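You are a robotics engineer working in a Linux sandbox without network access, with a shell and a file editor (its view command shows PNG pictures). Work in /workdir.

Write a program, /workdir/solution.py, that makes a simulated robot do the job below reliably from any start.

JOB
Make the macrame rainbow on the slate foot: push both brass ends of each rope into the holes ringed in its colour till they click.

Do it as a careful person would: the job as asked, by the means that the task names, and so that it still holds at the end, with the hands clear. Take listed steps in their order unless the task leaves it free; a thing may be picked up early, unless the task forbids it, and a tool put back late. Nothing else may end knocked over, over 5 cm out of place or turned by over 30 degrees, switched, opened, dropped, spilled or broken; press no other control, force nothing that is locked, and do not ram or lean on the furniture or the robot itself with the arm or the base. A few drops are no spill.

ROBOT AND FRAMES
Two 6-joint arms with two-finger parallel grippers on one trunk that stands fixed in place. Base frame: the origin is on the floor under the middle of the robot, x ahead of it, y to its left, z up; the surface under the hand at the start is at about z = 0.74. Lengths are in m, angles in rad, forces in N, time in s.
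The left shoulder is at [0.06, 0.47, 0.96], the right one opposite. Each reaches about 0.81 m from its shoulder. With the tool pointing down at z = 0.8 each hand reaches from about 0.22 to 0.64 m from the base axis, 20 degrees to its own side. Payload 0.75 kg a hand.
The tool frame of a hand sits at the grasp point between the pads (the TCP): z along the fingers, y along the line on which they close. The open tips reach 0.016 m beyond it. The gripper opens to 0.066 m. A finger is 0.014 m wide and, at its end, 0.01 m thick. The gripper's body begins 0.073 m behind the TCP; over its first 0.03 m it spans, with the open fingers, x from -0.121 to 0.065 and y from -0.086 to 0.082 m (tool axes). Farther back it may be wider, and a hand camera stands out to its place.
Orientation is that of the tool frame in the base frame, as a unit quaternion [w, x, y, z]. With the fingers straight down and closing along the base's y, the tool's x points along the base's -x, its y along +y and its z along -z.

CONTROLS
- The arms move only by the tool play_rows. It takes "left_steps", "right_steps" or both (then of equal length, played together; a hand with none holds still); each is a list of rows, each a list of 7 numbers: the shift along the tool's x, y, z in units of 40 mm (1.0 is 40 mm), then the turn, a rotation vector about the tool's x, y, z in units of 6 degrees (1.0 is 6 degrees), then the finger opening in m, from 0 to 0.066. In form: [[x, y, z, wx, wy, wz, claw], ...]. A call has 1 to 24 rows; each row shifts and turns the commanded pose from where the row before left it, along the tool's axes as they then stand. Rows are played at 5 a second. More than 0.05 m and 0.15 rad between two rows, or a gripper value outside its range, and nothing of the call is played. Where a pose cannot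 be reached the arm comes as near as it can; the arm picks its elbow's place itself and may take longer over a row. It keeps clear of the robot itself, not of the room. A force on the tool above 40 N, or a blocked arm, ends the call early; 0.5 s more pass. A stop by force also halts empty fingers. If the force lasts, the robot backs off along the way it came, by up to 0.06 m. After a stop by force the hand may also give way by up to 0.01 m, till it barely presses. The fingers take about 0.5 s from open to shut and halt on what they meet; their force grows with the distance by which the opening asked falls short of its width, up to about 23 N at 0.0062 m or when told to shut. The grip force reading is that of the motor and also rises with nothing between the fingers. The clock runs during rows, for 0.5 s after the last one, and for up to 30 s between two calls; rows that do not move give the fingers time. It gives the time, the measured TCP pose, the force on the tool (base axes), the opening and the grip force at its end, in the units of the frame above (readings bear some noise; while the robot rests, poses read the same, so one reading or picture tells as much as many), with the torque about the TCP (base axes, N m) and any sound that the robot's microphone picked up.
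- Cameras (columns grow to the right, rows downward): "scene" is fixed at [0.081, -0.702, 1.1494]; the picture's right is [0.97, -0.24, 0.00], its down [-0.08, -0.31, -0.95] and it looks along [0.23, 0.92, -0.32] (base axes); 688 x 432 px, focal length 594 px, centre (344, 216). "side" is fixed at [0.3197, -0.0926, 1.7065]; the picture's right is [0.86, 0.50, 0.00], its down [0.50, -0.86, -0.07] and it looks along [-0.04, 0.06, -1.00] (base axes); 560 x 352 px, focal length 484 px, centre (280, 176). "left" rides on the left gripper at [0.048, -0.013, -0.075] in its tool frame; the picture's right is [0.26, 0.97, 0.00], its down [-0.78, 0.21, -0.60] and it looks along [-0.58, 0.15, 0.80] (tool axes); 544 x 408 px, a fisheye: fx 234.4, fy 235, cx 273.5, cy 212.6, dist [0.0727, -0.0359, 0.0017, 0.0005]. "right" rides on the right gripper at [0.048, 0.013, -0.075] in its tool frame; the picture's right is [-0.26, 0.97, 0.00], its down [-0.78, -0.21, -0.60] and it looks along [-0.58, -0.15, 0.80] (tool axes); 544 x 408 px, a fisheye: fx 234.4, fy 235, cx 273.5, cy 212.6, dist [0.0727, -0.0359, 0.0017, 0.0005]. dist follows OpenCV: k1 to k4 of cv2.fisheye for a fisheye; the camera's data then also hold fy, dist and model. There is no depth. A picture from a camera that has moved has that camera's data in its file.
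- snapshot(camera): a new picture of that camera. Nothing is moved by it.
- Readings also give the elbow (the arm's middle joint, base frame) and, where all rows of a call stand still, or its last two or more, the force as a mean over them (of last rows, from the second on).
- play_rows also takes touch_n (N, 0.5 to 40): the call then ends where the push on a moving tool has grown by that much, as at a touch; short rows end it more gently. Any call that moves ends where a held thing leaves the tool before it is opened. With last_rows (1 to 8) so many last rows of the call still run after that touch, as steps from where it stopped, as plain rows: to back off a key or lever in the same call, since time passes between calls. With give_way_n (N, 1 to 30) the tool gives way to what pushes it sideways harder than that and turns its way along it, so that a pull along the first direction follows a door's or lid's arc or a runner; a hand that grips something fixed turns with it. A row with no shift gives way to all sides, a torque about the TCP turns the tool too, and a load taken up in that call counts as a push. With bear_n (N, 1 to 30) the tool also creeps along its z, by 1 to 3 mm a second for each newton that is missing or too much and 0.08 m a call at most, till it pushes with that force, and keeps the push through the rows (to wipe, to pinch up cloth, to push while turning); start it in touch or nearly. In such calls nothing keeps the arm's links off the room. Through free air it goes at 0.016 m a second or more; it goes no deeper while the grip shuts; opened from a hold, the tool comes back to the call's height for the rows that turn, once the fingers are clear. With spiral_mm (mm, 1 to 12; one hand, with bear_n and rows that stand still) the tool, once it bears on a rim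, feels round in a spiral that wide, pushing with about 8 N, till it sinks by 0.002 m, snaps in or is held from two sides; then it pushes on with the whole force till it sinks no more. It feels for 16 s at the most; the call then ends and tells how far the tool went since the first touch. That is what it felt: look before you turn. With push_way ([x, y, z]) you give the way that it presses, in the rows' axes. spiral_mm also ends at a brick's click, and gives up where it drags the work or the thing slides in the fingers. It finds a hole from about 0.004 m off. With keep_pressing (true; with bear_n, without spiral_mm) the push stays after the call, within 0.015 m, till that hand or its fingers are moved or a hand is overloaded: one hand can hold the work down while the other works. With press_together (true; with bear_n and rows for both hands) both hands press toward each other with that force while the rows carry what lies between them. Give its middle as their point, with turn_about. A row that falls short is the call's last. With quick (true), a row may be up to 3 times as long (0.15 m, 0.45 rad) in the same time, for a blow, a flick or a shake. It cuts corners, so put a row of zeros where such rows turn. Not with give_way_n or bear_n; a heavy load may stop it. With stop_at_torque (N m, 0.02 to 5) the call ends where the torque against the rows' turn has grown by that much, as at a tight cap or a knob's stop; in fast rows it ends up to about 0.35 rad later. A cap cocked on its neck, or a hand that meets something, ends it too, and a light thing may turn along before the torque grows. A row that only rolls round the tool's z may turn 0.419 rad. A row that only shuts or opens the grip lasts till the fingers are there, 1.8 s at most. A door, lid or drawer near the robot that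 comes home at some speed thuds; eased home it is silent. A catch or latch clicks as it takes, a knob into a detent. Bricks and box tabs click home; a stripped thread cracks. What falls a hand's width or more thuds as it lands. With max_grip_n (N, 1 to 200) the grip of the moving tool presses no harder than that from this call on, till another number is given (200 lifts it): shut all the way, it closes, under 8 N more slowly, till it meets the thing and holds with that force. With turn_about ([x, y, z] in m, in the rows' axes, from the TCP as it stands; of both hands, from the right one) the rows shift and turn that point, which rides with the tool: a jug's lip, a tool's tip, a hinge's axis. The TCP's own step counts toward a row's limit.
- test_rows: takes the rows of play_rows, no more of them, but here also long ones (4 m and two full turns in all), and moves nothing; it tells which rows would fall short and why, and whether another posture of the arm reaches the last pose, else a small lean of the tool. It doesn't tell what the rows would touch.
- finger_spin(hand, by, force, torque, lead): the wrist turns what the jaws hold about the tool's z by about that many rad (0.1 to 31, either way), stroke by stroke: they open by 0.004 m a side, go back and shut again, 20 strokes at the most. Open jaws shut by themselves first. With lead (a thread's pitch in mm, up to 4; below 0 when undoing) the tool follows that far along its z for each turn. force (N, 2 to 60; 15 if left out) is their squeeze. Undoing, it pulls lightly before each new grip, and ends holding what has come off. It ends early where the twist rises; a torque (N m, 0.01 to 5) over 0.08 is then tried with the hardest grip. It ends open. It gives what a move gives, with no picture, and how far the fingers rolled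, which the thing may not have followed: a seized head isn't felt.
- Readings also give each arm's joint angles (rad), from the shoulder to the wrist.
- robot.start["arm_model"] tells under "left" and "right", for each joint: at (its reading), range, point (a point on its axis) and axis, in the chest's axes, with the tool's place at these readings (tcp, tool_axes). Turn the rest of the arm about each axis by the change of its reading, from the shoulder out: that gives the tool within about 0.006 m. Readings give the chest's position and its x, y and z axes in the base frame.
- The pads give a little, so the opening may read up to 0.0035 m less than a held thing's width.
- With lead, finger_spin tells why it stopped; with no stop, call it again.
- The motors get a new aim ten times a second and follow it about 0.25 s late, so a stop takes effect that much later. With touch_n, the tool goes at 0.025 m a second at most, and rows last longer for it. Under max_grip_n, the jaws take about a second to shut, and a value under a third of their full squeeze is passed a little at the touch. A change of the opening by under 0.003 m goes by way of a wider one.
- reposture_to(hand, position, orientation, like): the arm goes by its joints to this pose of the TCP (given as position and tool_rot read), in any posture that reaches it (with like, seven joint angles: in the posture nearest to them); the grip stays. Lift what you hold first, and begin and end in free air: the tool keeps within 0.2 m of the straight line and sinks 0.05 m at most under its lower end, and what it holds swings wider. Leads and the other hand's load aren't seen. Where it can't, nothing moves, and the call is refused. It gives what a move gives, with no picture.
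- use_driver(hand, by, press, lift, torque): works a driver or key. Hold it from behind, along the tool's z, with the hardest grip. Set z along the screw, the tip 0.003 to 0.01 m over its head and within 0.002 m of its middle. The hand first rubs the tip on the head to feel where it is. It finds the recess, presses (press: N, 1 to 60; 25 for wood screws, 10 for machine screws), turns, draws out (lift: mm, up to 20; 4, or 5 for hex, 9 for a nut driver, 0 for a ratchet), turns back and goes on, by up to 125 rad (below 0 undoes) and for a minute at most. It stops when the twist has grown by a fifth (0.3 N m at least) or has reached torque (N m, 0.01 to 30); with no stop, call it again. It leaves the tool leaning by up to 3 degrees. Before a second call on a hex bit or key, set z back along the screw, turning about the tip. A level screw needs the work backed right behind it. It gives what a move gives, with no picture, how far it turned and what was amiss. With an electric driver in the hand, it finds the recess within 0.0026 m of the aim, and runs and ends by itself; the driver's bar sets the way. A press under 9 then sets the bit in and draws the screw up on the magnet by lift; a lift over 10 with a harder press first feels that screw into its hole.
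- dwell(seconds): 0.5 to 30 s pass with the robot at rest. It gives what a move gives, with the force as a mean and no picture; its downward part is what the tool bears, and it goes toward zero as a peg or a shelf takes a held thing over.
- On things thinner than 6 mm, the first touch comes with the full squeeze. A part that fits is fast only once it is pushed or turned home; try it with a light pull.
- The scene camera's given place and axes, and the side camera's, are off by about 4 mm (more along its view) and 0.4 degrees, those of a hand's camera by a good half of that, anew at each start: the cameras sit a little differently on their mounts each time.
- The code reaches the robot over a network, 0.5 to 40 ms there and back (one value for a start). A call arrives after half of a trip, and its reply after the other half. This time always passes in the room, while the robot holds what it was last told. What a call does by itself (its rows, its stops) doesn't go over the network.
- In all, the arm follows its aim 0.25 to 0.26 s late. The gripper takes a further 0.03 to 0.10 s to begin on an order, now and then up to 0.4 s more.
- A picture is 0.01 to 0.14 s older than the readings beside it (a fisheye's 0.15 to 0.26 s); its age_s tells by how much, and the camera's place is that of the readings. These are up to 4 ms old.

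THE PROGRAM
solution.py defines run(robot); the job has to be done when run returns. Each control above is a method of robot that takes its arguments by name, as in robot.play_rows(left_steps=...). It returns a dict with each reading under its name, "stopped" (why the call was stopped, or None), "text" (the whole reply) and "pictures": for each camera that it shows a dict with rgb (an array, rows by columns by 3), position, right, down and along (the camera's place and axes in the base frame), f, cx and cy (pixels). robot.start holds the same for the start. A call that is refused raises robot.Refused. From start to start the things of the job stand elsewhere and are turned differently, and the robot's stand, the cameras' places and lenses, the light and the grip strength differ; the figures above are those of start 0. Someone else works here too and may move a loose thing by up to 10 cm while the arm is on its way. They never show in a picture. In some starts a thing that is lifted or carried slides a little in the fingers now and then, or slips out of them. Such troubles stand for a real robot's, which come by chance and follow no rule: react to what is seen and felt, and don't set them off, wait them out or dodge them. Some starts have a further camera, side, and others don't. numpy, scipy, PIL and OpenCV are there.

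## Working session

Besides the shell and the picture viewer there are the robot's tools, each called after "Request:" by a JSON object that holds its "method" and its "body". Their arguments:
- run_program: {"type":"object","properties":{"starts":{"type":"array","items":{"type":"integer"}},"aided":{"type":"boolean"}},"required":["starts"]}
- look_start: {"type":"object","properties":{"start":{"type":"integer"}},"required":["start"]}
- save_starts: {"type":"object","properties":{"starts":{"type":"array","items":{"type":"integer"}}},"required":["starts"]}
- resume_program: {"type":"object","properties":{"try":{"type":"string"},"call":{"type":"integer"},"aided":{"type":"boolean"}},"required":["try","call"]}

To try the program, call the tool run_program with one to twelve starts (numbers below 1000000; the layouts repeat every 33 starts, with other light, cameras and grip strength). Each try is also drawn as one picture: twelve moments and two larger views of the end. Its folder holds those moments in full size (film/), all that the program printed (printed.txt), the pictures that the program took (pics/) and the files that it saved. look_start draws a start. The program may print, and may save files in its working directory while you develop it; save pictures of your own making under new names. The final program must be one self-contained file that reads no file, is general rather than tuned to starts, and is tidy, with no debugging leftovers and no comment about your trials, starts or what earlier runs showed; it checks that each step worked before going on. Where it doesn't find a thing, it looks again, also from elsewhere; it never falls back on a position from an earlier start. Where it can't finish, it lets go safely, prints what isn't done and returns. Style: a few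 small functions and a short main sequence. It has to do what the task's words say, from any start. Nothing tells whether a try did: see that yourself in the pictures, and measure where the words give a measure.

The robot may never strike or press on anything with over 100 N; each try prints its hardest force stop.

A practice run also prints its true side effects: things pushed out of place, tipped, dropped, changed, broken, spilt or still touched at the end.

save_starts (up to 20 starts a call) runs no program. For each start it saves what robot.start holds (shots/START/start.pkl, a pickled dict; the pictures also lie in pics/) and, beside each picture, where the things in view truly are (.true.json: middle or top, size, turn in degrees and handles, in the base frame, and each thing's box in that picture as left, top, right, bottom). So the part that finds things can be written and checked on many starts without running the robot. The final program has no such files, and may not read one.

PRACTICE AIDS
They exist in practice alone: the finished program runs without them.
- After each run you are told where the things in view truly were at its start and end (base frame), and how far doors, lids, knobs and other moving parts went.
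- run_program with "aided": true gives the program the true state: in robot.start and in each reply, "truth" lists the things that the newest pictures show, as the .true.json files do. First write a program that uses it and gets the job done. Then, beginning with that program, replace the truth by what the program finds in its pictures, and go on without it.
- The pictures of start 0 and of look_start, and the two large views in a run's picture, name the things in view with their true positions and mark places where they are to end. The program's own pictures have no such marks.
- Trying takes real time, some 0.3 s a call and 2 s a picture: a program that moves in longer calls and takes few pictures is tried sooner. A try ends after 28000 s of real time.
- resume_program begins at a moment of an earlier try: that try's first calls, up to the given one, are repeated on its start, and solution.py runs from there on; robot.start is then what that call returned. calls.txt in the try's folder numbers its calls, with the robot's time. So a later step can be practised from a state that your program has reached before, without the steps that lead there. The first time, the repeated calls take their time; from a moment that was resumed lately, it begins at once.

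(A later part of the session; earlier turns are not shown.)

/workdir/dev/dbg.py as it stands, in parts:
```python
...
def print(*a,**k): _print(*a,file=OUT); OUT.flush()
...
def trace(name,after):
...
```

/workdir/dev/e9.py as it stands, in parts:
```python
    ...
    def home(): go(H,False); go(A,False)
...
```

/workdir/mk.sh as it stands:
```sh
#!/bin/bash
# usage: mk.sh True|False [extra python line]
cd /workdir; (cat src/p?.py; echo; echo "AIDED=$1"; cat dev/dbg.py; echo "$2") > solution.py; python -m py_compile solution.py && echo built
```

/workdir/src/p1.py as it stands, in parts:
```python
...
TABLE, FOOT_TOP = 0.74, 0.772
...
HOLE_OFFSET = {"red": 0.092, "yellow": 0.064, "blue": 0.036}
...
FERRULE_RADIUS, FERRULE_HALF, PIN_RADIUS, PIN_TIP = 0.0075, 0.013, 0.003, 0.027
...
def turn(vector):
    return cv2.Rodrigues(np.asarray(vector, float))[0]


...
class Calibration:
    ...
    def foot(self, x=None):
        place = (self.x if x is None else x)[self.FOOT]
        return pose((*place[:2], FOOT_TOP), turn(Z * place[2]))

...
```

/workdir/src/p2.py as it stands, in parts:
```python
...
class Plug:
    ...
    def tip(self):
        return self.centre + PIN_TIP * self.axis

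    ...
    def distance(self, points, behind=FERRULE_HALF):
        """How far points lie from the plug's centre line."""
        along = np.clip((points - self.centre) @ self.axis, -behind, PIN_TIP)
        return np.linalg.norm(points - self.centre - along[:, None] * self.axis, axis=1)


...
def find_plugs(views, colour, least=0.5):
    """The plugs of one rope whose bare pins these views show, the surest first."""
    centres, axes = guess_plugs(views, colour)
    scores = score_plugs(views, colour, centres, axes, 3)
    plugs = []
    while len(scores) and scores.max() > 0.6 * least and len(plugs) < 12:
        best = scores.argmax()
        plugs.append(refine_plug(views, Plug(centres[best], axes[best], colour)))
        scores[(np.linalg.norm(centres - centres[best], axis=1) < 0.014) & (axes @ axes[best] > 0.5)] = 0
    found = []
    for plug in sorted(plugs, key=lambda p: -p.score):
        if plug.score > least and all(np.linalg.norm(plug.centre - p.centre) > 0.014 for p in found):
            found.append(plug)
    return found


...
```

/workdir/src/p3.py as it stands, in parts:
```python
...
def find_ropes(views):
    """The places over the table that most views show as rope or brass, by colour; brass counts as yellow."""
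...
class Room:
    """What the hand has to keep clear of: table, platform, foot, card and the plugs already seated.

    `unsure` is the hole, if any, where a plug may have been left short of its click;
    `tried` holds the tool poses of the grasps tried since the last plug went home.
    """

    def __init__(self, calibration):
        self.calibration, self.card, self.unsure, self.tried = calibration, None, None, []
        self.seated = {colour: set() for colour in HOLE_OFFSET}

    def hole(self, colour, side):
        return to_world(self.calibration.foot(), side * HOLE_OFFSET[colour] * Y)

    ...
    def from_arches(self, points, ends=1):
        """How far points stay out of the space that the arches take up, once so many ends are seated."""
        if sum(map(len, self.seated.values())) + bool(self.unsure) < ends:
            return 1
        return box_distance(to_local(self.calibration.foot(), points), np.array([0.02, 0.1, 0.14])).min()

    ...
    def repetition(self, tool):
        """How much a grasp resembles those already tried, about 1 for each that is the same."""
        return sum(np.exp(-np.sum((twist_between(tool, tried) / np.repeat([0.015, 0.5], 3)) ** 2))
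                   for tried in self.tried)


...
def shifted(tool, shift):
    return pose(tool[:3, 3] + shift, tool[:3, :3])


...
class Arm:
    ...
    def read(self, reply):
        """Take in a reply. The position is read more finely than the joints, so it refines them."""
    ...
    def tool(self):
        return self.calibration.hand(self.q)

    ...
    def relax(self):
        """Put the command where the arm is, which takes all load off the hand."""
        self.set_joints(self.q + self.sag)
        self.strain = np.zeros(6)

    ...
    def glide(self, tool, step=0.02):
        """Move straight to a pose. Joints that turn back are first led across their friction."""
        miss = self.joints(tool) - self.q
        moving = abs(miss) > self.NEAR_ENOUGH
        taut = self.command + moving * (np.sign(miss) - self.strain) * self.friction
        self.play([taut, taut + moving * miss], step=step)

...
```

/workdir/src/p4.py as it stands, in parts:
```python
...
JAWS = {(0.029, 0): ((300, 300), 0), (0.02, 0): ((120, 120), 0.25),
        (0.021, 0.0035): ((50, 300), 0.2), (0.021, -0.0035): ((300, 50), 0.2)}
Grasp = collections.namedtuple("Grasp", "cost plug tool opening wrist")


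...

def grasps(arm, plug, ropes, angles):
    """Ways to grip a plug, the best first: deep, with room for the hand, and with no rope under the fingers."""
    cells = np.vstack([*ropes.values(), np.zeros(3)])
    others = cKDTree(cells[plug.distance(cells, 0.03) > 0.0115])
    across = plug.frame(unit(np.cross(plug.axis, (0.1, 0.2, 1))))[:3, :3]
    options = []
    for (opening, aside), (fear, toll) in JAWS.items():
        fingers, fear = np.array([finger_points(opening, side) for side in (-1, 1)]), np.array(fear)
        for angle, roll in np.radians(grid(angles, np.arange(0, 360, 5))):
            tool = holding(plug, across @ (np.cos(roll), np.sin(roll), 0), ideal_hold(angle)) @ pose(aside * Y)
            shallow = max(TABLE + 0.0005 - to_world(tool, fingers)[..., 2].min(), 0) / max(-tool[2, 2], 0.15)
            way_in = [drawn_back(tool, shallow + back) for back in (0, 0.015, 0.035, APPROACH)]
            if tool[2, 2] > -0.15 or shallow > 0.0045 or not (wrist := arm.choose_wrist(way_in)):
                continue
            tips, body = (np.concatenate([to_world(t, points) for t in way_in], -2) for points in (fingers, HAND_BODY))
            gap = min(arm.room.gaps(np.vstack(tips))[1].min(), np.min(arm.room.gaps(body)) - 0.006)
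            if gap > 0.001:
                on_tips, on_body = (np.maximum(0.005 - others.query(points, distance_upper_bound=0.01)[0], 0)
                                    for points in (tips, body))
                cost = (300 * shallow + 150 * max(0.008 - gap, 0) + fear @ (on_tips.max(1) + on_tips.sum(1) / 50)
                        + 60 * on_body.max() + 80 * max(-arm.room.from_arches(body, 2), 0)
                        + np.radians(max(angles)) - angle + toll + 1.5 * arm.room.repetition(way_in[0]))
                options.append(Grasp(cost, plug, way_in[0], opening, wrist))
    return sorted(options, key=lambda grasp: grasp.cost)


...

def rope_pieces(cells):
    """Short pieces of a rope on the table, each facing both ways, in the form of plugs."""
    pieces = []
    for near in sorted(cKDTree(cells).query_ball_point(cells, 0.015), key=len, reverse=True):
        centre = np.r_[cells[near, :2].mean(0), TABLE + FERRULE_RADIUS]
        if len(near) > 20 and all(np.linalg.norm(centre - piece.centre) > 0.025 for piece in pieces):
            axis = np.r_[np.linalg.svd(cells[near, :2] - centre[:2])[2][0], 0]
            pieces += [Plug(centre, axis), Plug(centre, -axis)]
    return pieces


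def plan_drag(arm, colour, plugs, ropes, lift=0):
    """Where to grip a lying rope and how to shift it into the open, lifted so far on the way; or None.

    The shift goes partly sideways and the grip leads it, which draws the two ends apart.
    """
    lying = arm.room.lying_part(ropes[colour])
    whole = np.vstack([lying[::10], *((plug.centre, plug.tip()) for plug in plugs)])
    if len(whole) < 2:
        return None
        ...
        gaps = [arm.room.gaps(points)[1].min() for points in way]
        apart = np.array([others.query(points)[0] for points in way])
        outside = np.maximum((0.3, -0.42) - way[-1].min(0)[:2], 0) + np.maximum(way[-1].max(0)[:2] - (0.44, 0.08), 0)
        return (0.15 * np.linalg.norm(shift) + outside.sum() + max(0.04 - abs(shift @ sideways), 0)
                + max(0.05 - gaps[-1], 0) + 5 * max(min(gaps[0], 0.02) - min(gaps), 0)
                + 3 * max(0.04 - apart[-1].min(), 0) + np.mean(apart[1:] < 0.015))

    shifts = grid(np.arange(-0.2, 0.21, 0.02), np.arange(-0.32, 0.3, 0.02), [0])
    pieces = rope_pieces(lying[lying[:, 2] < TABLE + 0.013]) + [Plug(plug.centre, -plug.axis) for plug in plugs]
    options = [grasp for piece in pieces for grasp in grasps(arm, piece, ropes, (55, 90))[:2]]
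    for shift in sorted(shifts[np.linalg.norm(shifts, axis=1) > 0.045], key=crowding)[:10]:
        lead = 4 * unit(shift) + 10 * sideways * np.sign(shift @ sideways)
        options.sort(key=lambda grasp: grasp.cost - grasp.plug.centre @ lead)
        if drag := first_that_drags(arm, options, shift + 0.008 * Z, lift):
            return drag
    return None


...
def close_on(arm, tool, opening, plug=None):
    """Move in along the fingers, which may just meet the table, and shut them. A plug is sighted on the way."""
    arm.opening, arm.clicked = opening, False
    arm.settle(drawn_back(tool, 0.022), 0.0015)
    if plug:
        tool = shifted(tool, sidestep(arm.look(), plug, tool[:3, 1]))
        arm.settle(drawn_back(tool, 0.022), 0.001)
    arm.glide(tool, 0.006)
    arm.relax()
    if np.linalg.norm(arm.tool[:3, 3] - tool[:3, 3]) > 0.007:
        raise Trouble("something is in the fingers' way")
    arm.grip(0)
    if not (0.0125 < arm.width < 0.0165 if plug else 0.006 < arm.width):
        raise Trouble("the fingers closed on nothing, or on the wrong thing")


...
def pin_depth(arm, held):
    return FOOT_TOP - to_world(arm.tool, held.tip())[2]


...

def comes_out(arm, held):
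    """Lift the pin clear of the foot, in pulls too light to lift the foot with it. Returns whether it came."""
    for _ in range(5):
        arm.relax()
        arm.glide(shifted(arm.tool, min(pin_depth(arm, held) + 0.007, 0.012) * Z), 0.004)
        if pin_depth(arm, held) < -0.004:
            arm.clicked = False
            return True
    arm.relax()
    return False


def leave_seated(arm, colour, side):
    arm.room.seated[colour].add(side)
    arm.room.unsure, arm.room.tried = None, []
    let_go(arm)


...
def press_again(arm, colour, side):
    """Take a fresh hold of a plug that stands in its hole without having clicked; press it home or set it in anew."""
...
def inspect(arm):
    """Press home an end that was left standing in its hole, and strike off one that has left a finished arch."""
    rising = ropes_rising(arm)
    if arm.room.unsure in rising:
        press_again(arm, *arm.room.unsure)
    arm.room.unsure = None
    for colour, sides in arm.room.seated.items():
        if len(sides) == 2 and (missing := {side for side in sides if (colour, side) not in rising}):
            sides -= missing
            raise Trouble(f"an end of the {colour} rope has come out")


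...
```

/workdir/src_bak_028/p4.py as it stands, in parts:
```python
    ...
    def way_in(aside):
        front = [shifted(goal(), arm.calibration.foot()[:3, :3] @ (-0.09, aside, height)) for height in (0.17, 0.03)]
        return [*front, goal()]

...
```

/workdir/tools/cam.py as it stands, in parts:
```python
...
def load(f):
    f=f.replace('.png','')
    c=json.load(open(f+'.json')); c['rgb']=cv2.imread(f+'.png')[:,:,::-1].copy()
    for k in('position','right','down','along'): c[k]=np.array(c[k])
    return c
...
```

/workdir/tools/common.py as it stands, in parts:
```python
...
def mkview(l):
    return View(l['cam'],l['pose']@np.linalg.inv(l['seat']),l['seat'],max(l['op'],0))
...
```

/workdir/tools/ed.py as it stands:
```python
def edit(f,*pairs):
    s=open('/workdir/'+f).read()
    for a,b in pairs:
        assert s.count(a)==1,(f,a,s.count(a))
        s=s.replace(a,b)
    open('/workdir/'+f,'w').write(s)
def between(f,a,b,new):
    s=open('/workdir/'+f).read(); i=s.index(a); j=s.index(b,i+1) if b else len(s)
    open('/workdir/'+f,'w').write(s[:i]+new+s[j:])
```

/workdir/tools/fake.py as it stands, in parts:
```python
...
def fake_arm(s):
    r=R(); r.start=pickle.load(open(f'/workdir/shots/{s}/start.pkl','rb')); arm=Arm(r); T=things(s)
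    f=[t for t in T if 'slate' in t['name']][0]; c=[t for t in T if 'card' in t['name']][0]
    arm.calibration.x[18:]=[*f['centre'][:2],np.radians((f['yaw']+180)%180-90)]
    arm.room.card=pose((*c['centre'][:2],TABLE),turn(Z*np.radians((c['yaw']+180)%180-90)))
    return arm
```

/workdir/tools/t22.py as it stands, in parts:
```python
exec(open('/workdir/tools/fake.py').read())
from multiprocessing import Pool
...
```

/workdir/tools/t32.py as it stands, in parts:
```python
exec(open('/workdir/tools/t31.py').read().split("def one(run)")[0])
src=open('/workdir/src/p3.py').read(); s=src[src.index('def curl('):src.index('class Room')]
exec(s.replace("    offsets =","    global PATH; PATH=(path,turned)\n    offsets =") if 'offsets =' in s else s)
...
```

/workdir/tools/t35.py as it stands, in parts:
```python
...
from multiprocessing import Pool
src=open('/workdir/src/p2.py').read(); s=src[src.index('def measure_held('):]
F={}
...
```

```bash
cd /workdir; cat > /tmp/b.py <<'E'
import re,glob,numpy as np
np.set_printoptions(precision=2,suppress=True)
rows=[]
def vec(s): return np.array([float(x) for x in s.split()])
for f in sorted(glob.glob('/workdir/runs/03[0-3]_*/trace.txt'))+sorted(glob.glob('/workdir/runs/029_*/trace.txt')):
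    L=open(f).read().split('\n')
    for i,l in enumerate(L):
        m=re.search(r'(plan_grasp|plan_drag) cost ([\d.]+) at \[(.*?)\].*ax \[(.*?)\] z \[(.*?)\] op ([\d.]+)(?: y(\S+))?',l)
        if not m: continue
        at,ax,z=vec(m[3]),vec(m[4]),vec(m[5])
        if at[2]>753: continue
        j=i+1; last=None; ok=None
        while j<len(L) and 'plan_' not in L[j] and 'loose_ends' not in L[j]:
            if 'glide miss' in L[j] and last is None and 'settle' in L[j-1]:
                g=re.search(r'miss \[(.*?)\] \[.*?\] F \[(.*?)\]',L[j]); last=(vec(g[1]),vec(g[2]))
                nxt=' '.join(L[j+1:j+3])
                ok='NOTHING' if 'closed on nothing' in nxt else 'WAY' if "fingers' way" in nxt else 'ok'
                h=re.search(r'check_hold c \[(.*?)\]',nxt); held=vec(h[1]) if h else None
                break
            j+=1
        if last is None: continue
        y=np.cross(z,ax); y/=np.linalg.norm(y)
        roll=np.degrees(np.arcsin(abs(y[2])))
        rows.append((roll,m[1],float(m[6]),at,-last[0]@z,last[1][2],ok,held,f.split('/')[3],float(m[2])))
rows.sort(key=lambda r:r[0])
import collections
for lo,hi in((0,3),(3,8),(8,13),(13,18),(18,24),(24,60)):
    R=[r for r in rows if lo<=r[0]<hi]
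    print(lo,hi,len(R),'short',np.percentile([r[4] for r in R],[10,50,90]),'Fz',np.percentile([r[5] for r in R],[10,50,90]),collections.Counter(r[6] for r in R))
for r in rows:
    if r[0]>13 or r[6]!='ok': print('%.0f %s op %.3f %s short %.1f Fz %.0f %s %s %s %.2f'%r)
E
python /tmp/b.py
```

```text
0 3 169 short [0.19 1.8  3.6 ] Fz [ 3.  7. 16.] Counter({'ok': 156, 'WAY': 13})
3 8 70 short [0.47 1.94 6.95] Fz [ 3.  7. 17.] Counter({'ok': 59, 'WAY': 11})
8 13 22 short [0.91 2.12 3.08] Fz [ 3.  8. 12.] Counter({'ok': 22})
13 18 11 short [1.76 3.7  4.23] Fz [ 7.  8. 12.] Counter({'ok': 10, 'WAY': 1})
18 24 9 short [2.68 3.85 6.97] Fz [ 4.8  9.  13.6] Counter({'ok': 6, 'WAY': 2, 'NOTHING': 1})
24 60 18 short [3.38 5.08 6.44] Fz [ 9.7 14.  24.3] Counter({'ok': 12, 'NOTHING': 3, 'WAY': 3})
0 plan_grasp op 0.029 [ 372. -252.  748.] short 12.9 Fz 27 WAY None 029_start10 0.78
1 plan_grasp op 0.019 [300.  15. 748.] short 8.0 Fz 14 WAY None 030_start10 0.83
1 plan_grasp op 0.029 [301.  16. 748.] short 8.6 Fz 14 WAY None 029_start10 1.22
1 plan_grasp op 0.021 [281. -60. 749.] short 3.8 Fz 12 WAY None 031_start44 0.69
2 plan_grasp op 0.029 [283. -60. 750.] short 9.5 Fz 17 WAY None 029_start11 0.69
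2 plan_grasp op 0.019 [ 350. -112.  748.] short 9.2 Fz 18 WAY None 030_start10 0.97
2 plan_grasp op 0.021 [ 308. -136.  747.] short 12.5 Fz 23 WAY None 031_start10 0.97
2 plan_grasp op 0.021 [309. -83. 748.] short 9.0 Fz 16 WAY None 031_start48 0.75
2 plan_drag op 0.020 [197. -68. 748.] short 10.3 Fz 18 WAY None 032_start33 2.47
2 plan_grasp op 0.029 [ 330. -166.  748.] short 10.6 Fz 25 WAY None 029_start10 0.92
2 plan_grasp op 0.029 [ 321. -181.  748.] short 11.0 Fz 28 WAY None 029_start10 0.99
3 plan_drag op 0.020 [197. -68. 748.] short 9.9 Fz 16 WAY None 031_start0 2.72
3 plan_drag op 0.029 [ 320. -106.  748.] short 12.7 Fz 18 WAY None 029_start0 0.81
3 plan_grasp op 0.029 [ 353. -250.  748.] short 16.0 Fz 27 WAY None 029_start10 1.24
3 plan_grasp op 0.021 [ 328. -189.  749.] short 9.0 Fz 25 WAY None 031_start44 0.51
4 plan_drag op 0.029 [ 412. -373.  748.] short 6.3 Fz 22 WAY None 029_start10 0.66
4 plan_grasp op 0.029 [297. -66. 748.] short 9.7 Fz 21 WAY None 029_start21 0.87
4 plan_grasp op 0.021 [301.  15. 748.] short 6.1 Fz 10 WAY None 032_start10 1.18
4 plan_grasp op 0.021 [278.  78. 750.] short 4.6 Fz 8 WAY None 033_start43 0.56
5 plan_grasp op 0.021 [302.  13. 748.] short 6.9 Fz 13 WAY None 032_start43 0.84
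5 plan_grasp op 0.021 [301.  14. 748.] short 5.4 Fz 12 WAY None 031_start10 1.02
5 plan_drag op 0.021 [318.  -9. 748.] short 11.0 Fz 15 WAY None 033_start10 0.66
5 plan_grasp op 0.019 [ 293. -231.  748.] short 8.8 Fz 31 WAY None 030_start19 1.07
7 plan_grasp op 0.029 [ 338. -136.  751.] short 10.5 Fz 24 WAY None 029_start10 0.74
13 plan_drag op 0.020 [ 259. -144.  748.] short 1.8 Fz 7 ok None 033_start43 0.95
13 plan_drag op 0.029 [ 384. -197.  753.] short 4.2 Fz 10 ok None 031_start48 0.00
14 plan_grasp op 0.021 [245. -19. 748.] short 3.7 Fz 7 ok [ 4.2 -0.4 17.5] 031_start41 0.79
14 plan_grasp op 0.029 [ 304. -127.  752.] short 1.7 Fz 2 ok [ 3.4  0.1 12.4] 029_start15 0.00
14 plan_grasp op 0.021 [368. -54. 749.] short 3.7 Fz 12 ok [ 5.2  0.9 15.2] 031_start14 0.72
15 plan_drag op 0.020 [282. 100. 748.] short 3.9 Fz 8 WAY None 033_start33 4.80
15 plan_drag op 0.021 [287.  89. 748.] short 3.7 Fz 10 ok None 032_start17 2.35
16 plan_drag op 0.021 [ 248. -148.  748.] short 1.9 Fz 8 ok None 031_start52 0.80
17 plan_grasp op 0.021 [ 272. -186.  749.] short 4.8 Fz 21 ok [ 4.6 -0.7 20.2] 031_start52 0.79
18 plan_drag op 0.021 [ 254. -117.  748.] short 2.4 Fz 10 ok None 031_start4 0.80
18 plan_drag op 0.021 [ 245. -133.  748.] short 2.5 Fz 7 ok None 033_start38 1.84
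19 plan_drag op 0.021 [303.  76. 748.] short 4.5 Fz 13 WAY None 033_start33 4.81
20 plan_grasp op 0.019 [ 229. -122.  748.] short 9.4 Fz 16 WAY None 030_start14 1.30
20 plan_grasp op 0.019 [250.  76. 748.] short 3.7 Fz 9 ok [ 1.3 -0.7 20.5] 030_start21 1.31
20 plan_drag op 0.021 [244.  17. 749.] short 2.8 Fz 6 ok None 032_start37 0.50
20 plan_grasp op 0.021 [249.  76. 750.] short 4.1 Fz 11 ok [ 2.2 -0.6 20.4] 029_start21 1.10
20 plan_drag op 0.021 [ 248. -120.  748.] short 3.5 Fz 10 ok None 029_start5 1.56
21 plan_drag op 0.021 [240.  50. 749.] short 2.0 Fz 6 ok None 033_start46 0.57
23 plan_drag op 0.021 [230. -41. 749.] short 3.9 Fz 8 ok None 029_start16 1.09
24 plan_grasp op 0.021 [ 338. -124.  748.] short 6.4 Fz 0 NOTHING None 032_start17 2.49
25 plan_drag op 0.019 [ 229. -162.  748.] short 4.3 Fz 17 ok None 030_start5 1.11
25 plan_drag op 0.021 [ 229. -162.  748.] short 4.4 Fz 14 ok None 032_start5 1.10
25 plan_grasp op 0.021 [ 306. -239.  748.] short 5.8 Fz 12 ok [ 4.8  0.4 20.6] 032_start17 1.84
25 plan_drag op 0.021 [ 233. -172.  750.] short 5.8 Fz 15 ok None 029_start1 1.36
25 plan_drag op 0.021 [ 233. -172.  750.] short 6.1 Fz 15 NOTHING None 033_start34 0.53
26 plan_grasp op 0.019 [ 330. -145.  752.] short 5.2 Fz 25 ok [ 4.8 -0.2 18.8] 030_start10 0.36
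26 plan_drag op 0.019 [220. -32. 748.] short 2.4 Fz 8 ok None 030_start13 1.17
26 plan_drag op 0.021 [241.  56. 748.] short 5.0 Fz 10 WAY None 033_start33 1.05
26 plan_grasp op 0.021 [ 332. -233.  752.] short 1.9 Fz 18 ok [ 4.1  0.3 12.6] 032_start33 0.20
26 plan_drag op 0.021 [ 234. -172.  748.] short 10.0 Fz 24 WAY None 029_start1 1.86
27 plan_drag op 0.021 [ 224. -166.  748.] short 3.8 Fz 12 ok None 029_start1 1.88
27 plan_grasp op 0.021 [ 237. -180.  749.] short 6.4 Fz 14 ok [ 3.6  0.2 21.9] 031_start44 1.70
28 plan_drag op 0.021 [230. -43. 751.] short 5.0 Fz 10 NOTHING None 033_start49 0.27
29 plan_drag op 0.021 [ 216. -216.  748.] short 4.5 Fz 13 ok None 033_start34 1.24
32 plan_drag op 0.021 [ 226. -168.  749.] short 4.6 Fz 10 ok None 029_start1 1.33
32 plan_drag op 0.021 [ 236. -156.  748.] short 5.2 Fz 14 ok None 033_start5 1.38
34 plan_drag op 0.021 [ 225. -163.  748.] short 6.5 Fz 29 WAY None 033_start38 1.43
45 plan_drag op 0.021 [214. -30. 748.] short 6.1 Fz 9 NOTHING None 033_start49 2.25
```

```bash
cd /workdir; cat > /tmp/e.py <<'E'
exec(open('/workdir/tools/ed.py').read())
edit('src/p4.py',
('''        (0.021, 0.0035): ((50, 300), 0.2), (0.021, -0.0035): ((300, 50), 0.2)}
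''','''        (0.021, 0.0035): ((50, 300), 0.2), (0.021, -0.0035): ((300, 50), 0.2)}
SLANTED_JAWS = {(0.038, 0): ((300, 300), 0.4)}
'''),
('''def grasps(arm, plug, ropes, angles):
    """Ways to grip a plug, the best first: deep, with room for the hand, and with no rope under the fingers."""
    cells = np.vstack([*ropes.values(), np.zeros(3)])
    others = cKDTree(cells[plug.distance(cells, 0.03) > 0.0115])
''','''def grasps(arm, plug, ropes, angles, slant=0):
    """Ways to grip a plug, the best first: deep, with room for the hand, and with no rope under the fingers.

    With a slant the jaws do not stand square to the plug; they turn it as they shut.
    """
    cells = np.vstack([*ropes.values(), np.zeros(3)])
    others = cKDTree(cells[plug.distance(cells, 0.03) > 0.0115])
    plug = Plug(plug.centre, turn(Z * slant) @ plug.axis, plug.colour, plug.score)
'''),
("(fear, toll) in JAWS.items():","(fear, toll) in (SLANTED_JAWS if slant else JAWS).items():"),
('''                cost = (300 * shallow + 150 * max(0.008 - gap, 0) + fear @ (on_tips.max(1) + on_tips.sum(1) / 50)
                        + 60 * on_body.max() + 80 * max(-arm.room.from_arches(body, 2), 0)
                        + np.radians(max(angles)) - angle + toll + 1.5 * arm.room.repetition(way_in[0]))
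''','''                cost = (300 * shallow + 8 * (shallow > 0) * tool[2, 1] ** 2 + 150 * max(0.008 - gap, 0)
                        + fear @ (on_tips.max(1) + on_tips.sum(1) / 50) + 60 * on_body.max()
                        + 80 * max(-arm.room.from_arches(body, 2), 0)
                        + np.radians(max(angles)) - angle + toll + 1.5 * arm.room.repetition(way_in[0]))
'''),
('''    pieces = rope_pieces(lying[lying[:, 2] < TABLE + 0.013]) + [Plug(plug.centre, -plug.axis) for plug in plugs]
    options = [grasp for piece in pieces for grasp in grasps(arm, piece, ropes, (55, 90))[:2]]
''','''    pieces = rope_pieces(lying[lying[:, 2] < TABLE + 0.013], plugs)
    options = [grasp for piece in pieces for slant in (0, -0.55, 0.55)
               for grasp in grasps(arm, piece, ropes, (60, 75, 90), slant)[:2]]
'''),
('''    arm.glide(tool, 0.006)
    arm.relax()
''','''    with contextlib.suppress(Trouble):  # it may stop a little short
        arm.glide(tool, 0.006)
    arm.relax()
'''),
('''    if arm.room.unsure in rising:
        press_again(arm, *arm.room.unsure)
''','''    if arm.room.unsure in rising and arm.room.regrips[arm.room.unsure] < 3:
        arm.room.regrips[arm.room.unsure] += 1
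        press_again(arm, *arm.room.unsure)
'''))
between('src/p4.py','def rope_pieces(','def plan_drag(','''def rope_pieces(cells, plugs):
    """The ends and short pieces of a rope on the table, each facing both ways, in the form of plugs."""
    lines = [(plug.centre[:2], plug.axis[:2]) for plug in plugs]
    for near in sorted(cKDTree(cells).query_ball_point(cells, 0.015), key=len, reverse=True):
        centre = cells[near, :2].mean(0)
        if len(near) > 20 and all(np.linalg.norm(centre - other) > 0.025 for other, _ in lines):
            lines.append((centre, np.linalg.svd(cells[near, :2] - centre)[2][0]))
    return [Plug(np.r_[centre, TABLE + FERRULE_RADIUS], np.r_[way * axis, 0])
            for centre, axis in lines for way in (1, -1)]


''')
between('src/p4.py','def comes_out(','def leave_seated(','''def comes_out(arm, held):
    """Lift the pin clear of the foot, pulling too lightly to lift the foot with it. Returns whether it came."""
    arm.relax()
    asked = arm.tool[2, 3]
    while pin_depth(arm, held) > -0.004:
        if asked - arm.tool[2, 3] > 0.011:
            arm.relax()
            return False
        arm.glide(shifted(arm.tool, 0.005 * Z), 0.003)
        asked += 0.005
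    arm.clicked = False
    return True


''')
edit('src/p3.py',
('''    `unsure` is the hole, if any, where a plug may have been left short of its click;
    `tried` holds the tool poses of the grasps tried since the last plug went home.
''','''    `unsure` is the hole, if any, where a plug may have been left short of its click, and `regrips` counts the
    fresh holds taken there; `tried` holds the tool poses of the grasps tried since the last plug went home.
'''),
("        self.seated = {colour: set() for colour in HOLE_OFFSET}\n","        self.seated, self.regrips = {colour: set() for colour in HOLE_OFFSET}, collections.Counter()\n"))
edit('src/p2.py',
('''        if plug.score > least and all(np.linalg.norm(plug.centre - p.centre) > 0.014 for p in found):
            found.append(plug)
''','''        apart = [np.linalg.norm([plug.centre - p.centre, plug.tip() - p.tip()], axis=1) for p in found]
        if plug.score > least and all(centres > 0.014 and tips > 0.008 for centres, tips in apart):
            found.append(plug)
'''))
E
python /tmp/e.py; cat tools/t42.py | head -40; cat tools/fake.py
```

```text
exec(open('/workdir/tools/t22.py').read().split("if __name__")[0])
import re
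s=open('/workdir/src_bak_032/p3.py').read(); exec(s[s.index('def curl('):s.index('class Room')])
def one(run):
    global DBG
    try: L=load(run)
    except Exception: return []
    o=[]
    for line in open(f'/workdir/runs/{run}/trace.txt'):
        m=re.search(r'v(\d+)\] loose_ends (\w+) (.*)',line)
        if m: last=m
        if 'plan_grasp' not in line: continue
        k,colour=int(last[1]),last[2]; l=L[k]
        if l['seated'][colour] or colour=='blue': continue
        P=[(np.array(a.split(),float)/1000,np.array(b.split(),float)) for a,b in re.findall(r'@\[(.*?)\]\[(.*?)\]',last[3])]
        if not P: continue
        views=[mkview(L[i]) for i in l['survey']]; cells=find_ropes(views)[colour]; V=views[-1]
        for c,ax in P:
            p=Plug(c,ax,colour); DBG=None; top=crosses_on_top(views,p,cells); path=follow_rope(p,cells); left=bends_left(p,cells); share=np.mean(gaps_within(path).min(1) < 0.008)
            if DBG is None and left==(curl(p,cells)>0): continue
            xs,ys=np.arange(0.14,-0.14,-0.001)+c[0]-0.08*ax[0],np.arange(0.14,-0.14,-0.001)+c[1]-0.08*ax[1]
            G=grid(xs,ys,[TABLE+0.007]).reshape(len(xs),len(ys),3)
            im=cv2.remap(V.picture['rgb'][...,::-1].copy(),V.pixels(G).astype(np.float32),None,1)
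            f=lambda x,y:(int((ys[0]-y)/0.001),int((xs[0]-x)/0.001))
            cv2.circle(im,f(*path[0]),4,(0,255,0),-1)
            if DBG: cv2.circle(im,f(*DBG[2]),14,(255,0,0),1)
            o.append((DBG is not None,im,'%s:%d %s %.2f '%(run.replace('start',''),k,'L' if left else 'R',share)+('%s %.2f'%('TOP' if top else 'und',DBG[0][0]/DBG[0][1]) if DBG else '')))
    return o
if __name__=='__main__':
  R=sum(Pool(2).map(one,sys.argv[1:],1),[]); pickle.dump(R,open('/tmp/t42.pkl','wb')); print(len(R),[r[2] for r in R])
  A=[r for r in R if r[0]]; mont([r[1] for r in A],'/workdir/view/a.png',8,250,[r[2] for r in A])
  A=[r for r in R if not r[0]]; mont([r[1] for r in A],'/workdir/view/b.png',6,280,[r[2] for r in A])
exec(open('/workdir/tools/common.py').read())
import json
def things(s):
    T={}
    for f in glob.glob(f'/workdir/shots/{s}/pics/*.true.json'):
        for t in json.load(open(f))['things']: T[(t['name'],tuple(t['centre']))]=t
    return list(T.values())
class R: pass
def fake_arm(s):
    r=R(); r.start=pickle.load(open(f'/workdir/shots/{s}/start.pkl','rb')); arm=Arm(r); T=things(s)
    f=[t for t in T if 'slate' in t['name']][0]; c=[t for t in T if 'card' in t['name']][0]
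    arm.calibration.x[18:]=[*f['centre'][:2],np.radians((f['yaw']+180)%180-90)]
    arm.room.card=pose((*c['centre'][:2],TABLE),turn(Z*np.radians((c['yaw']+180)%180-90)))
    return arm
```

```bash
cd /workdir; cat tools/t22.py; cat > tools/t44.py <<'E'
exec(open('/workdir/tools/fake.py').read())
import re
from multiprocessing import Pool
def arm_at(l):
    arm=fake_arm(0); arm.calibration.x=l['x'].copy(); arm.q=l['q']; arm.room.card=l['card']; arm.room.seated={k:set(v) for k,v in l['seated'].items()}; return arm
def one(run):
    L=load(run); o=[]
    for line in open(f'/workdir/runs/{run}/trace.txt'):
        m=re.search(r'v(\d+)\] loose_ends (\w+) (.*)',line)
        if m: last=m
        if 'plan_drag' not in line: continue
        k,colour=int(last[1]),last[2]; l=L[k]
        P=[Plug(np.array(a.split(),float)/1000,np.array(b.split(),float),colour) for a,b in re.findall(r'@\[(.*?)\]\[(.*?)\]',last[3])]
        views=[mkview(L[i]) for i in l['survey']]; ropes=find_ropes(views); arm=arm_at(l)
        t=time.time(); r=plan_drag(arm,colour,P,ropes,0.08 if 'n3' in line else 0)
        old=re.search(r'plan_drag (.*)',line)[1]; old=re.sub(r'\(foot.*?\)','',old)[:110]
        if r: g=r[0]; new='cost %.2f at %s ax %s z %s op %.3f roll %.0f w%d shift %s'%(g.cost,(g.plug.centre*1000).round(),g.plug.axis.round(2),g.tool[:3,2].round(2),g.opening,np.degrees(np.arcsin(abs(g.tool[2,1]))),g.wrist,((r[1][-1]-g.tool)[:3,3]*1000).round())
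        else: new='none'
        o.append('%s v%d %s\n   OLD %s\n   NEW %s (%.1fs)'%(run,k,colour,old,new,time.time()-t))
    return o
if __name__=='__main__':
    for o in Pool(2).map(one,sys.argv[1:],1): print('\n'.join(o))
E
OMP_NUM_THREADS=1 python tools/t44.py 033_start49 033_start34 033_start38 033_start33 033_start5 033_start46 030_start13
```

```text
exec(open('/workdir/tools/fake.py').read())
from multiprocessing import Pool
def arm_from(run,l):
    arm=fake_arm(int(run.split('start')[1])%33); arm.calibration.x=l['x'].copy(); arm.room.card=l['card']; arm.q=arm.command=l['q']; arm.width=l['op']; arm.room.seated=l['seated']
    return arm
def _g(arm,g): return 'cost %.2f foot %s ax %s z %s w%d'%(g.cost,(to_local(arm.calibration.foot(),g.plug.centre)*1000).round(),g.plug.axis.round(2),g.tool[:3,2].round(2),g.wrist)
def one(job):
    run,k=job; L=load(run); l=L[k]; arm=arm_from(run,l)
    colour=[c for c,s in l['seated'].items() if len(s)==1]
    if not colour: return None
    colour=colour[0]; views=[mkview(L[i]) for i in l['survey']]
    t=time.time(); plugs=loose_ends(arm.room,views,colour); ropes=find_ropes(views); t1=time.time()
    g=plan_grasp(arm,plugs,ropes); t2=time.time()
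    o='%s:%d %s %s %s | %s (%.0fs %.0fs)'%(run,k,colour,l['seated'][colour],['%.2f'%p.score for p in plugs],'none' if g is None else _g(arm,g),t1-t,t2-t1)
    if plugs and (g is None or g.cost>3.5):
        d=plan_rehang(arm,plugs,ropes); o+='\n      plug %s %s rehang %s (%.0fs)'%((to_local(arm.calibration.foot(),plugs[0].centre)*1000).round(),plugs[0].axis,'none' if d is None else _g(arm,d[0])+str(d[1]),time.time()-t2)
    return o
if __name__=='__main__':
  jobs=[]
  for run in sys.argv[1:]:
    L=pickle.load(open(f'/workdir/runs/{run}/log.pkl','rb'))
    jobs+=[(run,k) for k,l in enumerate(L) if 'survey' in l and any(len(s)==1 for s in l['seated'].values())]
  for r in Pool(2).imap(one,jobs): print(r,flush=True)
033_start49 v11 red
   OLD cost 0.27 at [230. -43. 751.]  ax [-0.6 -0.8  0.1] z [-0.43  0.21 -0.88] op 0.021 y-3.5 wrist 1 shift [ 100. -
   NEW cost 1.07 at [230. -43. 747.] ax [-0.93 -0.37  0.  ] z [-0.25 -0.07 -0.97] op 0.038 roll 2 w1 shift [ 120. -280.    8.] (2.4s)
033_start49 v18 red
   OLD cost 0.98 at [222. -34. 763.]  ax [-0.48 -0.73  0.49] z [-0.46 -0.27 -0.85] op 0.021 y-3.5 wrist 1 shift [ 120
   NEW cost 2.75 at [222. -34. 747.] ax [-0.92 -0.39  0.  ] z [-0.47 -0.17 -0.87] op 0.038 roll 2 w1 shift [ 120. -280.    8.] (2.9s)
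033_start49 v32 yellow
   OLD cost 0.16 at [324. -32. 748.]  ax [-0.71 -0.71 -0.  ] z [-0.01  0.01 -1.  ] op 0.029 y0.0 wrist 1 shift [-0. 6
   NEW cost 0.16 at [324. -32. 747.] ax [-0.71 -0.71  0.  ] z [-0.01  0.01 -1.  ] op 0.029 roll 1 w1 shift [-0. 60.  8.] (8.2s)
033_start49 v40 red
   OLD cost 2.25 at [214. -30. 748.]  ax [-0.48 -0.88 -0.01] z [-0.62  0.34 -0.71] op 0.021 y-3.5 wrist 1 shift [ 120
   NEW cost 2.86 at [214. -30. 747.] ax [-0.87 -0.49  0.  ] z [-0.46 -0.21 -0.86] op 0.038 roll 3 w1 shift [ 120. -300.    8.] (3.0s)
033_start49 v48 red
   OLD cost 1.09 at [207. -26. 754.]  ax [-0.37 -0.89  0.27] z [-0.68  0.06 -0.73] op 0.021 y-3.5 wrist 1 shift [ 120
   NEW cost 3.72 at [207. -26. 747.] ax [-0.82 -0.57  0.  ] z [-0.44 -0.24 -0.86] op 0.038 roll 4 w1 shift [ 120. -280.    8.] (2.8s)
033_start49 v54 red
   OLD cost 3.02 at [194. -46. 748.]  ax [-0.68  0.73 -0.  ] z [-0.61  0.22 -0.76] op 0.021 y3.5 wrist 1 shift [ 120.
   NEW cost 3.06 at [194. -46. 747.] ax [-0.96  0.27  0.  ] z [-0.47  0.17 -0.87] op 0.038 roll 3 w1 shift [ 120. -240.    8.] (0.9s)
033_start49 v62 red
   OLD cost 2.84 at [207. -25. 755.]  ax [-0.38 -0.88  0.29] z [-0.5  -0.07 -0.86] op 0.021 y3.5 wrist 1 shift [ 120.
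   NEW cost 3.91 at [207. -25. 747.] ax [-0.82 -0.57  0.  ] z [-0.49 -0.17 -0.86] op 0.038 roll 9 w1 shift [ 120. -280.    8.] (2.9s)
033_start49 v70 red
   OLD cost 2.43 at [195. -55. 748.]  ax [0.32 0.95 0.  ] z [-0.57  0.19 -0.8 ] op 0.021 y3.5 wrist 1 shift [ 120. -2
   NEW cost 3.89 at [206. -25. 747.] ax [-0.82 -0.57  0.  ] z [-0.44 -0.24 -0.86] op 0.038 roll 4 w1 shift [ 120. -280.    8.] (2.8s)
033_start49 v76 red
   OLD none (0.6s)
   NEW cost 3.35 at [193. -45. 747.] ax [-0.98  0.21  0.  ] z [-0.48  0.15 -0.87] op 0.038 roll 3 w1 shift [ 120. -240.    8.] (1.0s)
033_start49 v84 red
   OLD cost 2.99 at [195. -55. 748.]  ax [-0.33 -0.95 -0.  ] z [-0.56  0.2  -0.8 ] op 0.021 y-3.5 wrist 1 shift [ 120
   NEW cost 3.90 at [207. -26. 747.] ax [-0.82 -0.57  0.  ] z [-0.49 -0.17 -0.86] op 0.038 roll 9 w1 shift [ 120. -260.    8.] (2.9s)
033_start34 v11 red
   OLD cost 0.53 at [ 233. -172.  750.]  ax [-0.41 -0.91  0.1 ] z [-0.43  0.1  -0.9 ] op 0.021 y-3.5 wrist 1 shift [ 
   NEW cost 1.96 at [ 221. -203.  747.] ax [-0.74 -0.67  0.  ] z [-0.38 -0.33 -0.87] op 0.038 roll 0 w1 shift [ 100. -120.    8.] (4.1s)
033_start34 v18 red
   OLD cost 1.29 at [ 208. -256.  748.]  ax [-0.13 -0.99 -0.  ] z [-0.48  0.06 -0.87] op 0.021 y-3.5 wrist 1 shift [ 
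   NEW cost 2.38 at [ 229. -169.  747.] ax [-0.82 -0.57  0.  ] z [-0.4  -0.3  -0.87] op 0.038 roll 1 w1 shift [ 120. -120.    8.] (4.1s)
033_start34 v26 red
   OLD cost 1.26 at [ 213. -232.  748.]  ax [0.12 0.99 0.  ] z [-0.49  0.06 -0.87] op 0.021 y3.5 wrist 1 shift [ 120.
   NEW cost 2.15 at [ 191. -304.  747.] ax [-0.93 -0.36  0.  ] z [-0.5  -0.09 -0.86] op 0.038 roll 6 w1 shift [ 120. -140.    8.] (3.9s)
033_start34 v34 red
   OLD cost 1.24 at [ 216. -216.  748.]  ax [-0.15 -0.99 -0.  ] z [-0.48  0.07 -0.88] op 0.021 y-3.5 wrist 1 shift [ 
   NEW cost 1.98 at [ 230. -171.  747.] ax [-0.82 -0.57  0.  ] z [-0.25 -0.09 -0.96] op 0.038 roll 4 w1 shift [ 120. -140.    8.] (2.9s)
033_start34 v64 yellow
   OLD cost 0.00 at [ 320. -240.  748.]  ax [-1.    0.07 -0.  ] z [-0.   -0.03 -1.  ] op 0.029 y0.0 wrist 1 shift [-2
   NEW cost 0.00 at [ 319. -240.  747.] ax [-1.    0.07  0.  ] z [-0.   -0.03 -1.  ] op 0.029 roll 2 w1 shift [-20. -80.   8.] (9.4s)
033_start38 v9 red
   OLD cost 1.43 at [ 225. -163.  748.]  ax [-0.83 -0.56 -0.  ] z [-0.31  0.46 -0.83] op 0.021 y-3.5 wrist 1 shift [ 
   NEW cost 0.99 at [ 199. -166.  747.] ax [-0.96  0.28  0.  ] z [-0.49  0.11 -0.87] op 0.029 roll 2 w1 shift [ 140. -240.    8.] (9.7s)
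033_start38 v15 red
   OLD cost 1.84 at [ 245. -133.  748.]  ax [0.24 0.97 0.  ] z [-0.3   0.07 -0.95] op 0.021 y-3.5 wrist 1 shift [ 140
   NEW cost 1.65 at [ 233. -157.  747.] ax [-0.66 -0.75  0.  ] z [-0.35 -0.36 -0.87] op 0.021 roll 2 w1 shift [ 140. -240.    8.] (9.3s)
033_start33 v17 yellow
   OLD cost 1.05 at [241.  56. 748.]  ax [-0.41 -0.91  0.01] z [-0.4   0.17 -0.9 ] op 0.021 y-3.5 wrist 1 shift [-40.
   NEW cost 0.66 at [285.  30. 747.] ax [-0.87 -0.49  0.  ] z [-0.02  0.04 -1.  ] op 0.038 roll 3 w1 shift [-40.  40.   8.] (4.8s)
033_start33 v30 yellow
   OLD cost 1.88 at [251. -20. 748.]  ax [-0.34 -0.94  0.  ] z [-0.19  0.07 -0.98] op 0.021 y3.5 wrist 1 shift [40. 8
   NEW cost 2.20 at [251. -20. 747.] ax [-0.34 -0.94  0.  ] z [-0.19  0.07 -0.98] op 0.021 roll 11 w1 shift [40. 80.  8.] (6.4s)
033_start33 v42 yellow
   OLD cost 4.81 at [303.  76. 748.]  ax [0.54 0.84 0.  ] z [ 0.09  0.63 -0.78] op 0.021 y3.5 wrist -1 shift [60. 80.
   NEW cost 5.56 at [249.  12. 747.] ax [-0.28  0.96  0.  ] z [-0.19  0.46 -0.86] op 0.038 roll 4 w1 shift [60. 80.  8.] (4.0s)
033_start33 v56 yellow
   OLD cost 3.15 at [236.  15. 748.]  ax [-0.46  0.89  0.  ] z [-0.39  0.44 -0.81] op 0.020 y0.0 wrist 1 shift [20. 8
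   NEW cost 3.39 at [235.  15. 747.] ax [-0.46  0.89  0.  ] z [-0.37  0.37 -0.85] op 0.020 roll 10 w1 shift [20. 80.  8.] (5.0s)
033_start33 v70 yellow
   OLD cost 4.80 at [282. 100. 748.]  ax [ 0.44  0.9  -0.  ] z [ 0.06  0.61 -0.79] op 0.020 y-0.0 wrist -1 shift [40.
   NEW cost 5.98 at [242.  21. 747.] ax [-0.31  0.95  0.  ] z [-0.28  0.43 -0.86] op 0.038 roll 9 w1 shift [ 60. 100.   8.] (4.9s)
033_start33 v83 yellow
   OLD none (2.3s)
   NEW cost 6.75 at [235.  54. 747.] ax [-0.83 -0.56  0.  ] z [-0.13  0.2  -0.97] op 0.038 roll 14 w1 shift [-0. 60.  8.] (3.6s)
033_start5 v9 red
   OLD cost 1.38 at [ 236. -156.  748.]  ax [-0.62 -0.79 -0.  ] z [-0.42  0.33 -0.84] op 0.021 y-3.5 wrist 1 shift [ 
   NEW cost 1.17 at [ 212. -169.  747.] ax [-1.   -0.08  0.  ] z [-0.5  -0.05 -0.87] op 0.021 roll 1 w1 shift [ 140. -240.    8.] (8.4s)
033_start5 v62 blue
   OLD cost 0.00 at [347. -91. 749.]  ax [ 0.4  -0.92  0.02] z [-0.07 -0.05 -1.  ] op 0.029 y0.0 wrist 1 shift [-40. 
   NEW cost 0.00 at [347. -91. 747.] ax [-0.41  0.91  0.  ] z [ 0.  0. -1.] op 0.029 roll 0 w1 shift [-40. -40.   8.] (7.0s)
033_start46 v11 red
   OLD cost 0.57 at [240.  50. 749.]  ax [-0.38 -0.92  0.04] z [-0.34  0.1  -0.93] op 0.021 y-3.5 wrist 1 shift [ 200
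   NEW cost 1.76 at [200. -92. 747.] ax [-0.98 -0.19  0.  ] z [-0.49 -0.1  -0.87] op 0.038 roll 0 w1 shift [ 200. -320.    8.] (4.9s)
033_start46 v68 blue
   OLD cost 0.43 at [341.   8. 748.]  ax [ 0.33 -0.94  0.  ] z [ 0.01  0.01 -1.  ] op 0.021 y-3.5 wrist 1 shift [-40.
   NEW cost 0.53 at [358. -26. 747.] ax [ 0.68 -0.73  0.  ] z [ 0.15 -0.21 -0.97] op 0.029 roll 2 w1 shift [-40. -40.   8.] (3.3s)
030_start13 v11 red
   OLD cost 1.17 at [220. -32. 748.]  ax [0.02 1.   0.  ] z [-0.43  0.01 -0.9 ] op 0.019 wrist 1 shift [ 200. -320.  
   NEW cost 1.83 at [195. -91. 747.] ax [-0.99 -0.17  0.  ] z [-0.49 -0.09 -0.87] op 0.038 roll 0 w1 shift [ 200. -320.    8.] (4.6s)
```

```bash
cd /workdir; ./mk.sh True "G['max']=14"; awk 'length>120' src/p?.py
```

```text
built
```

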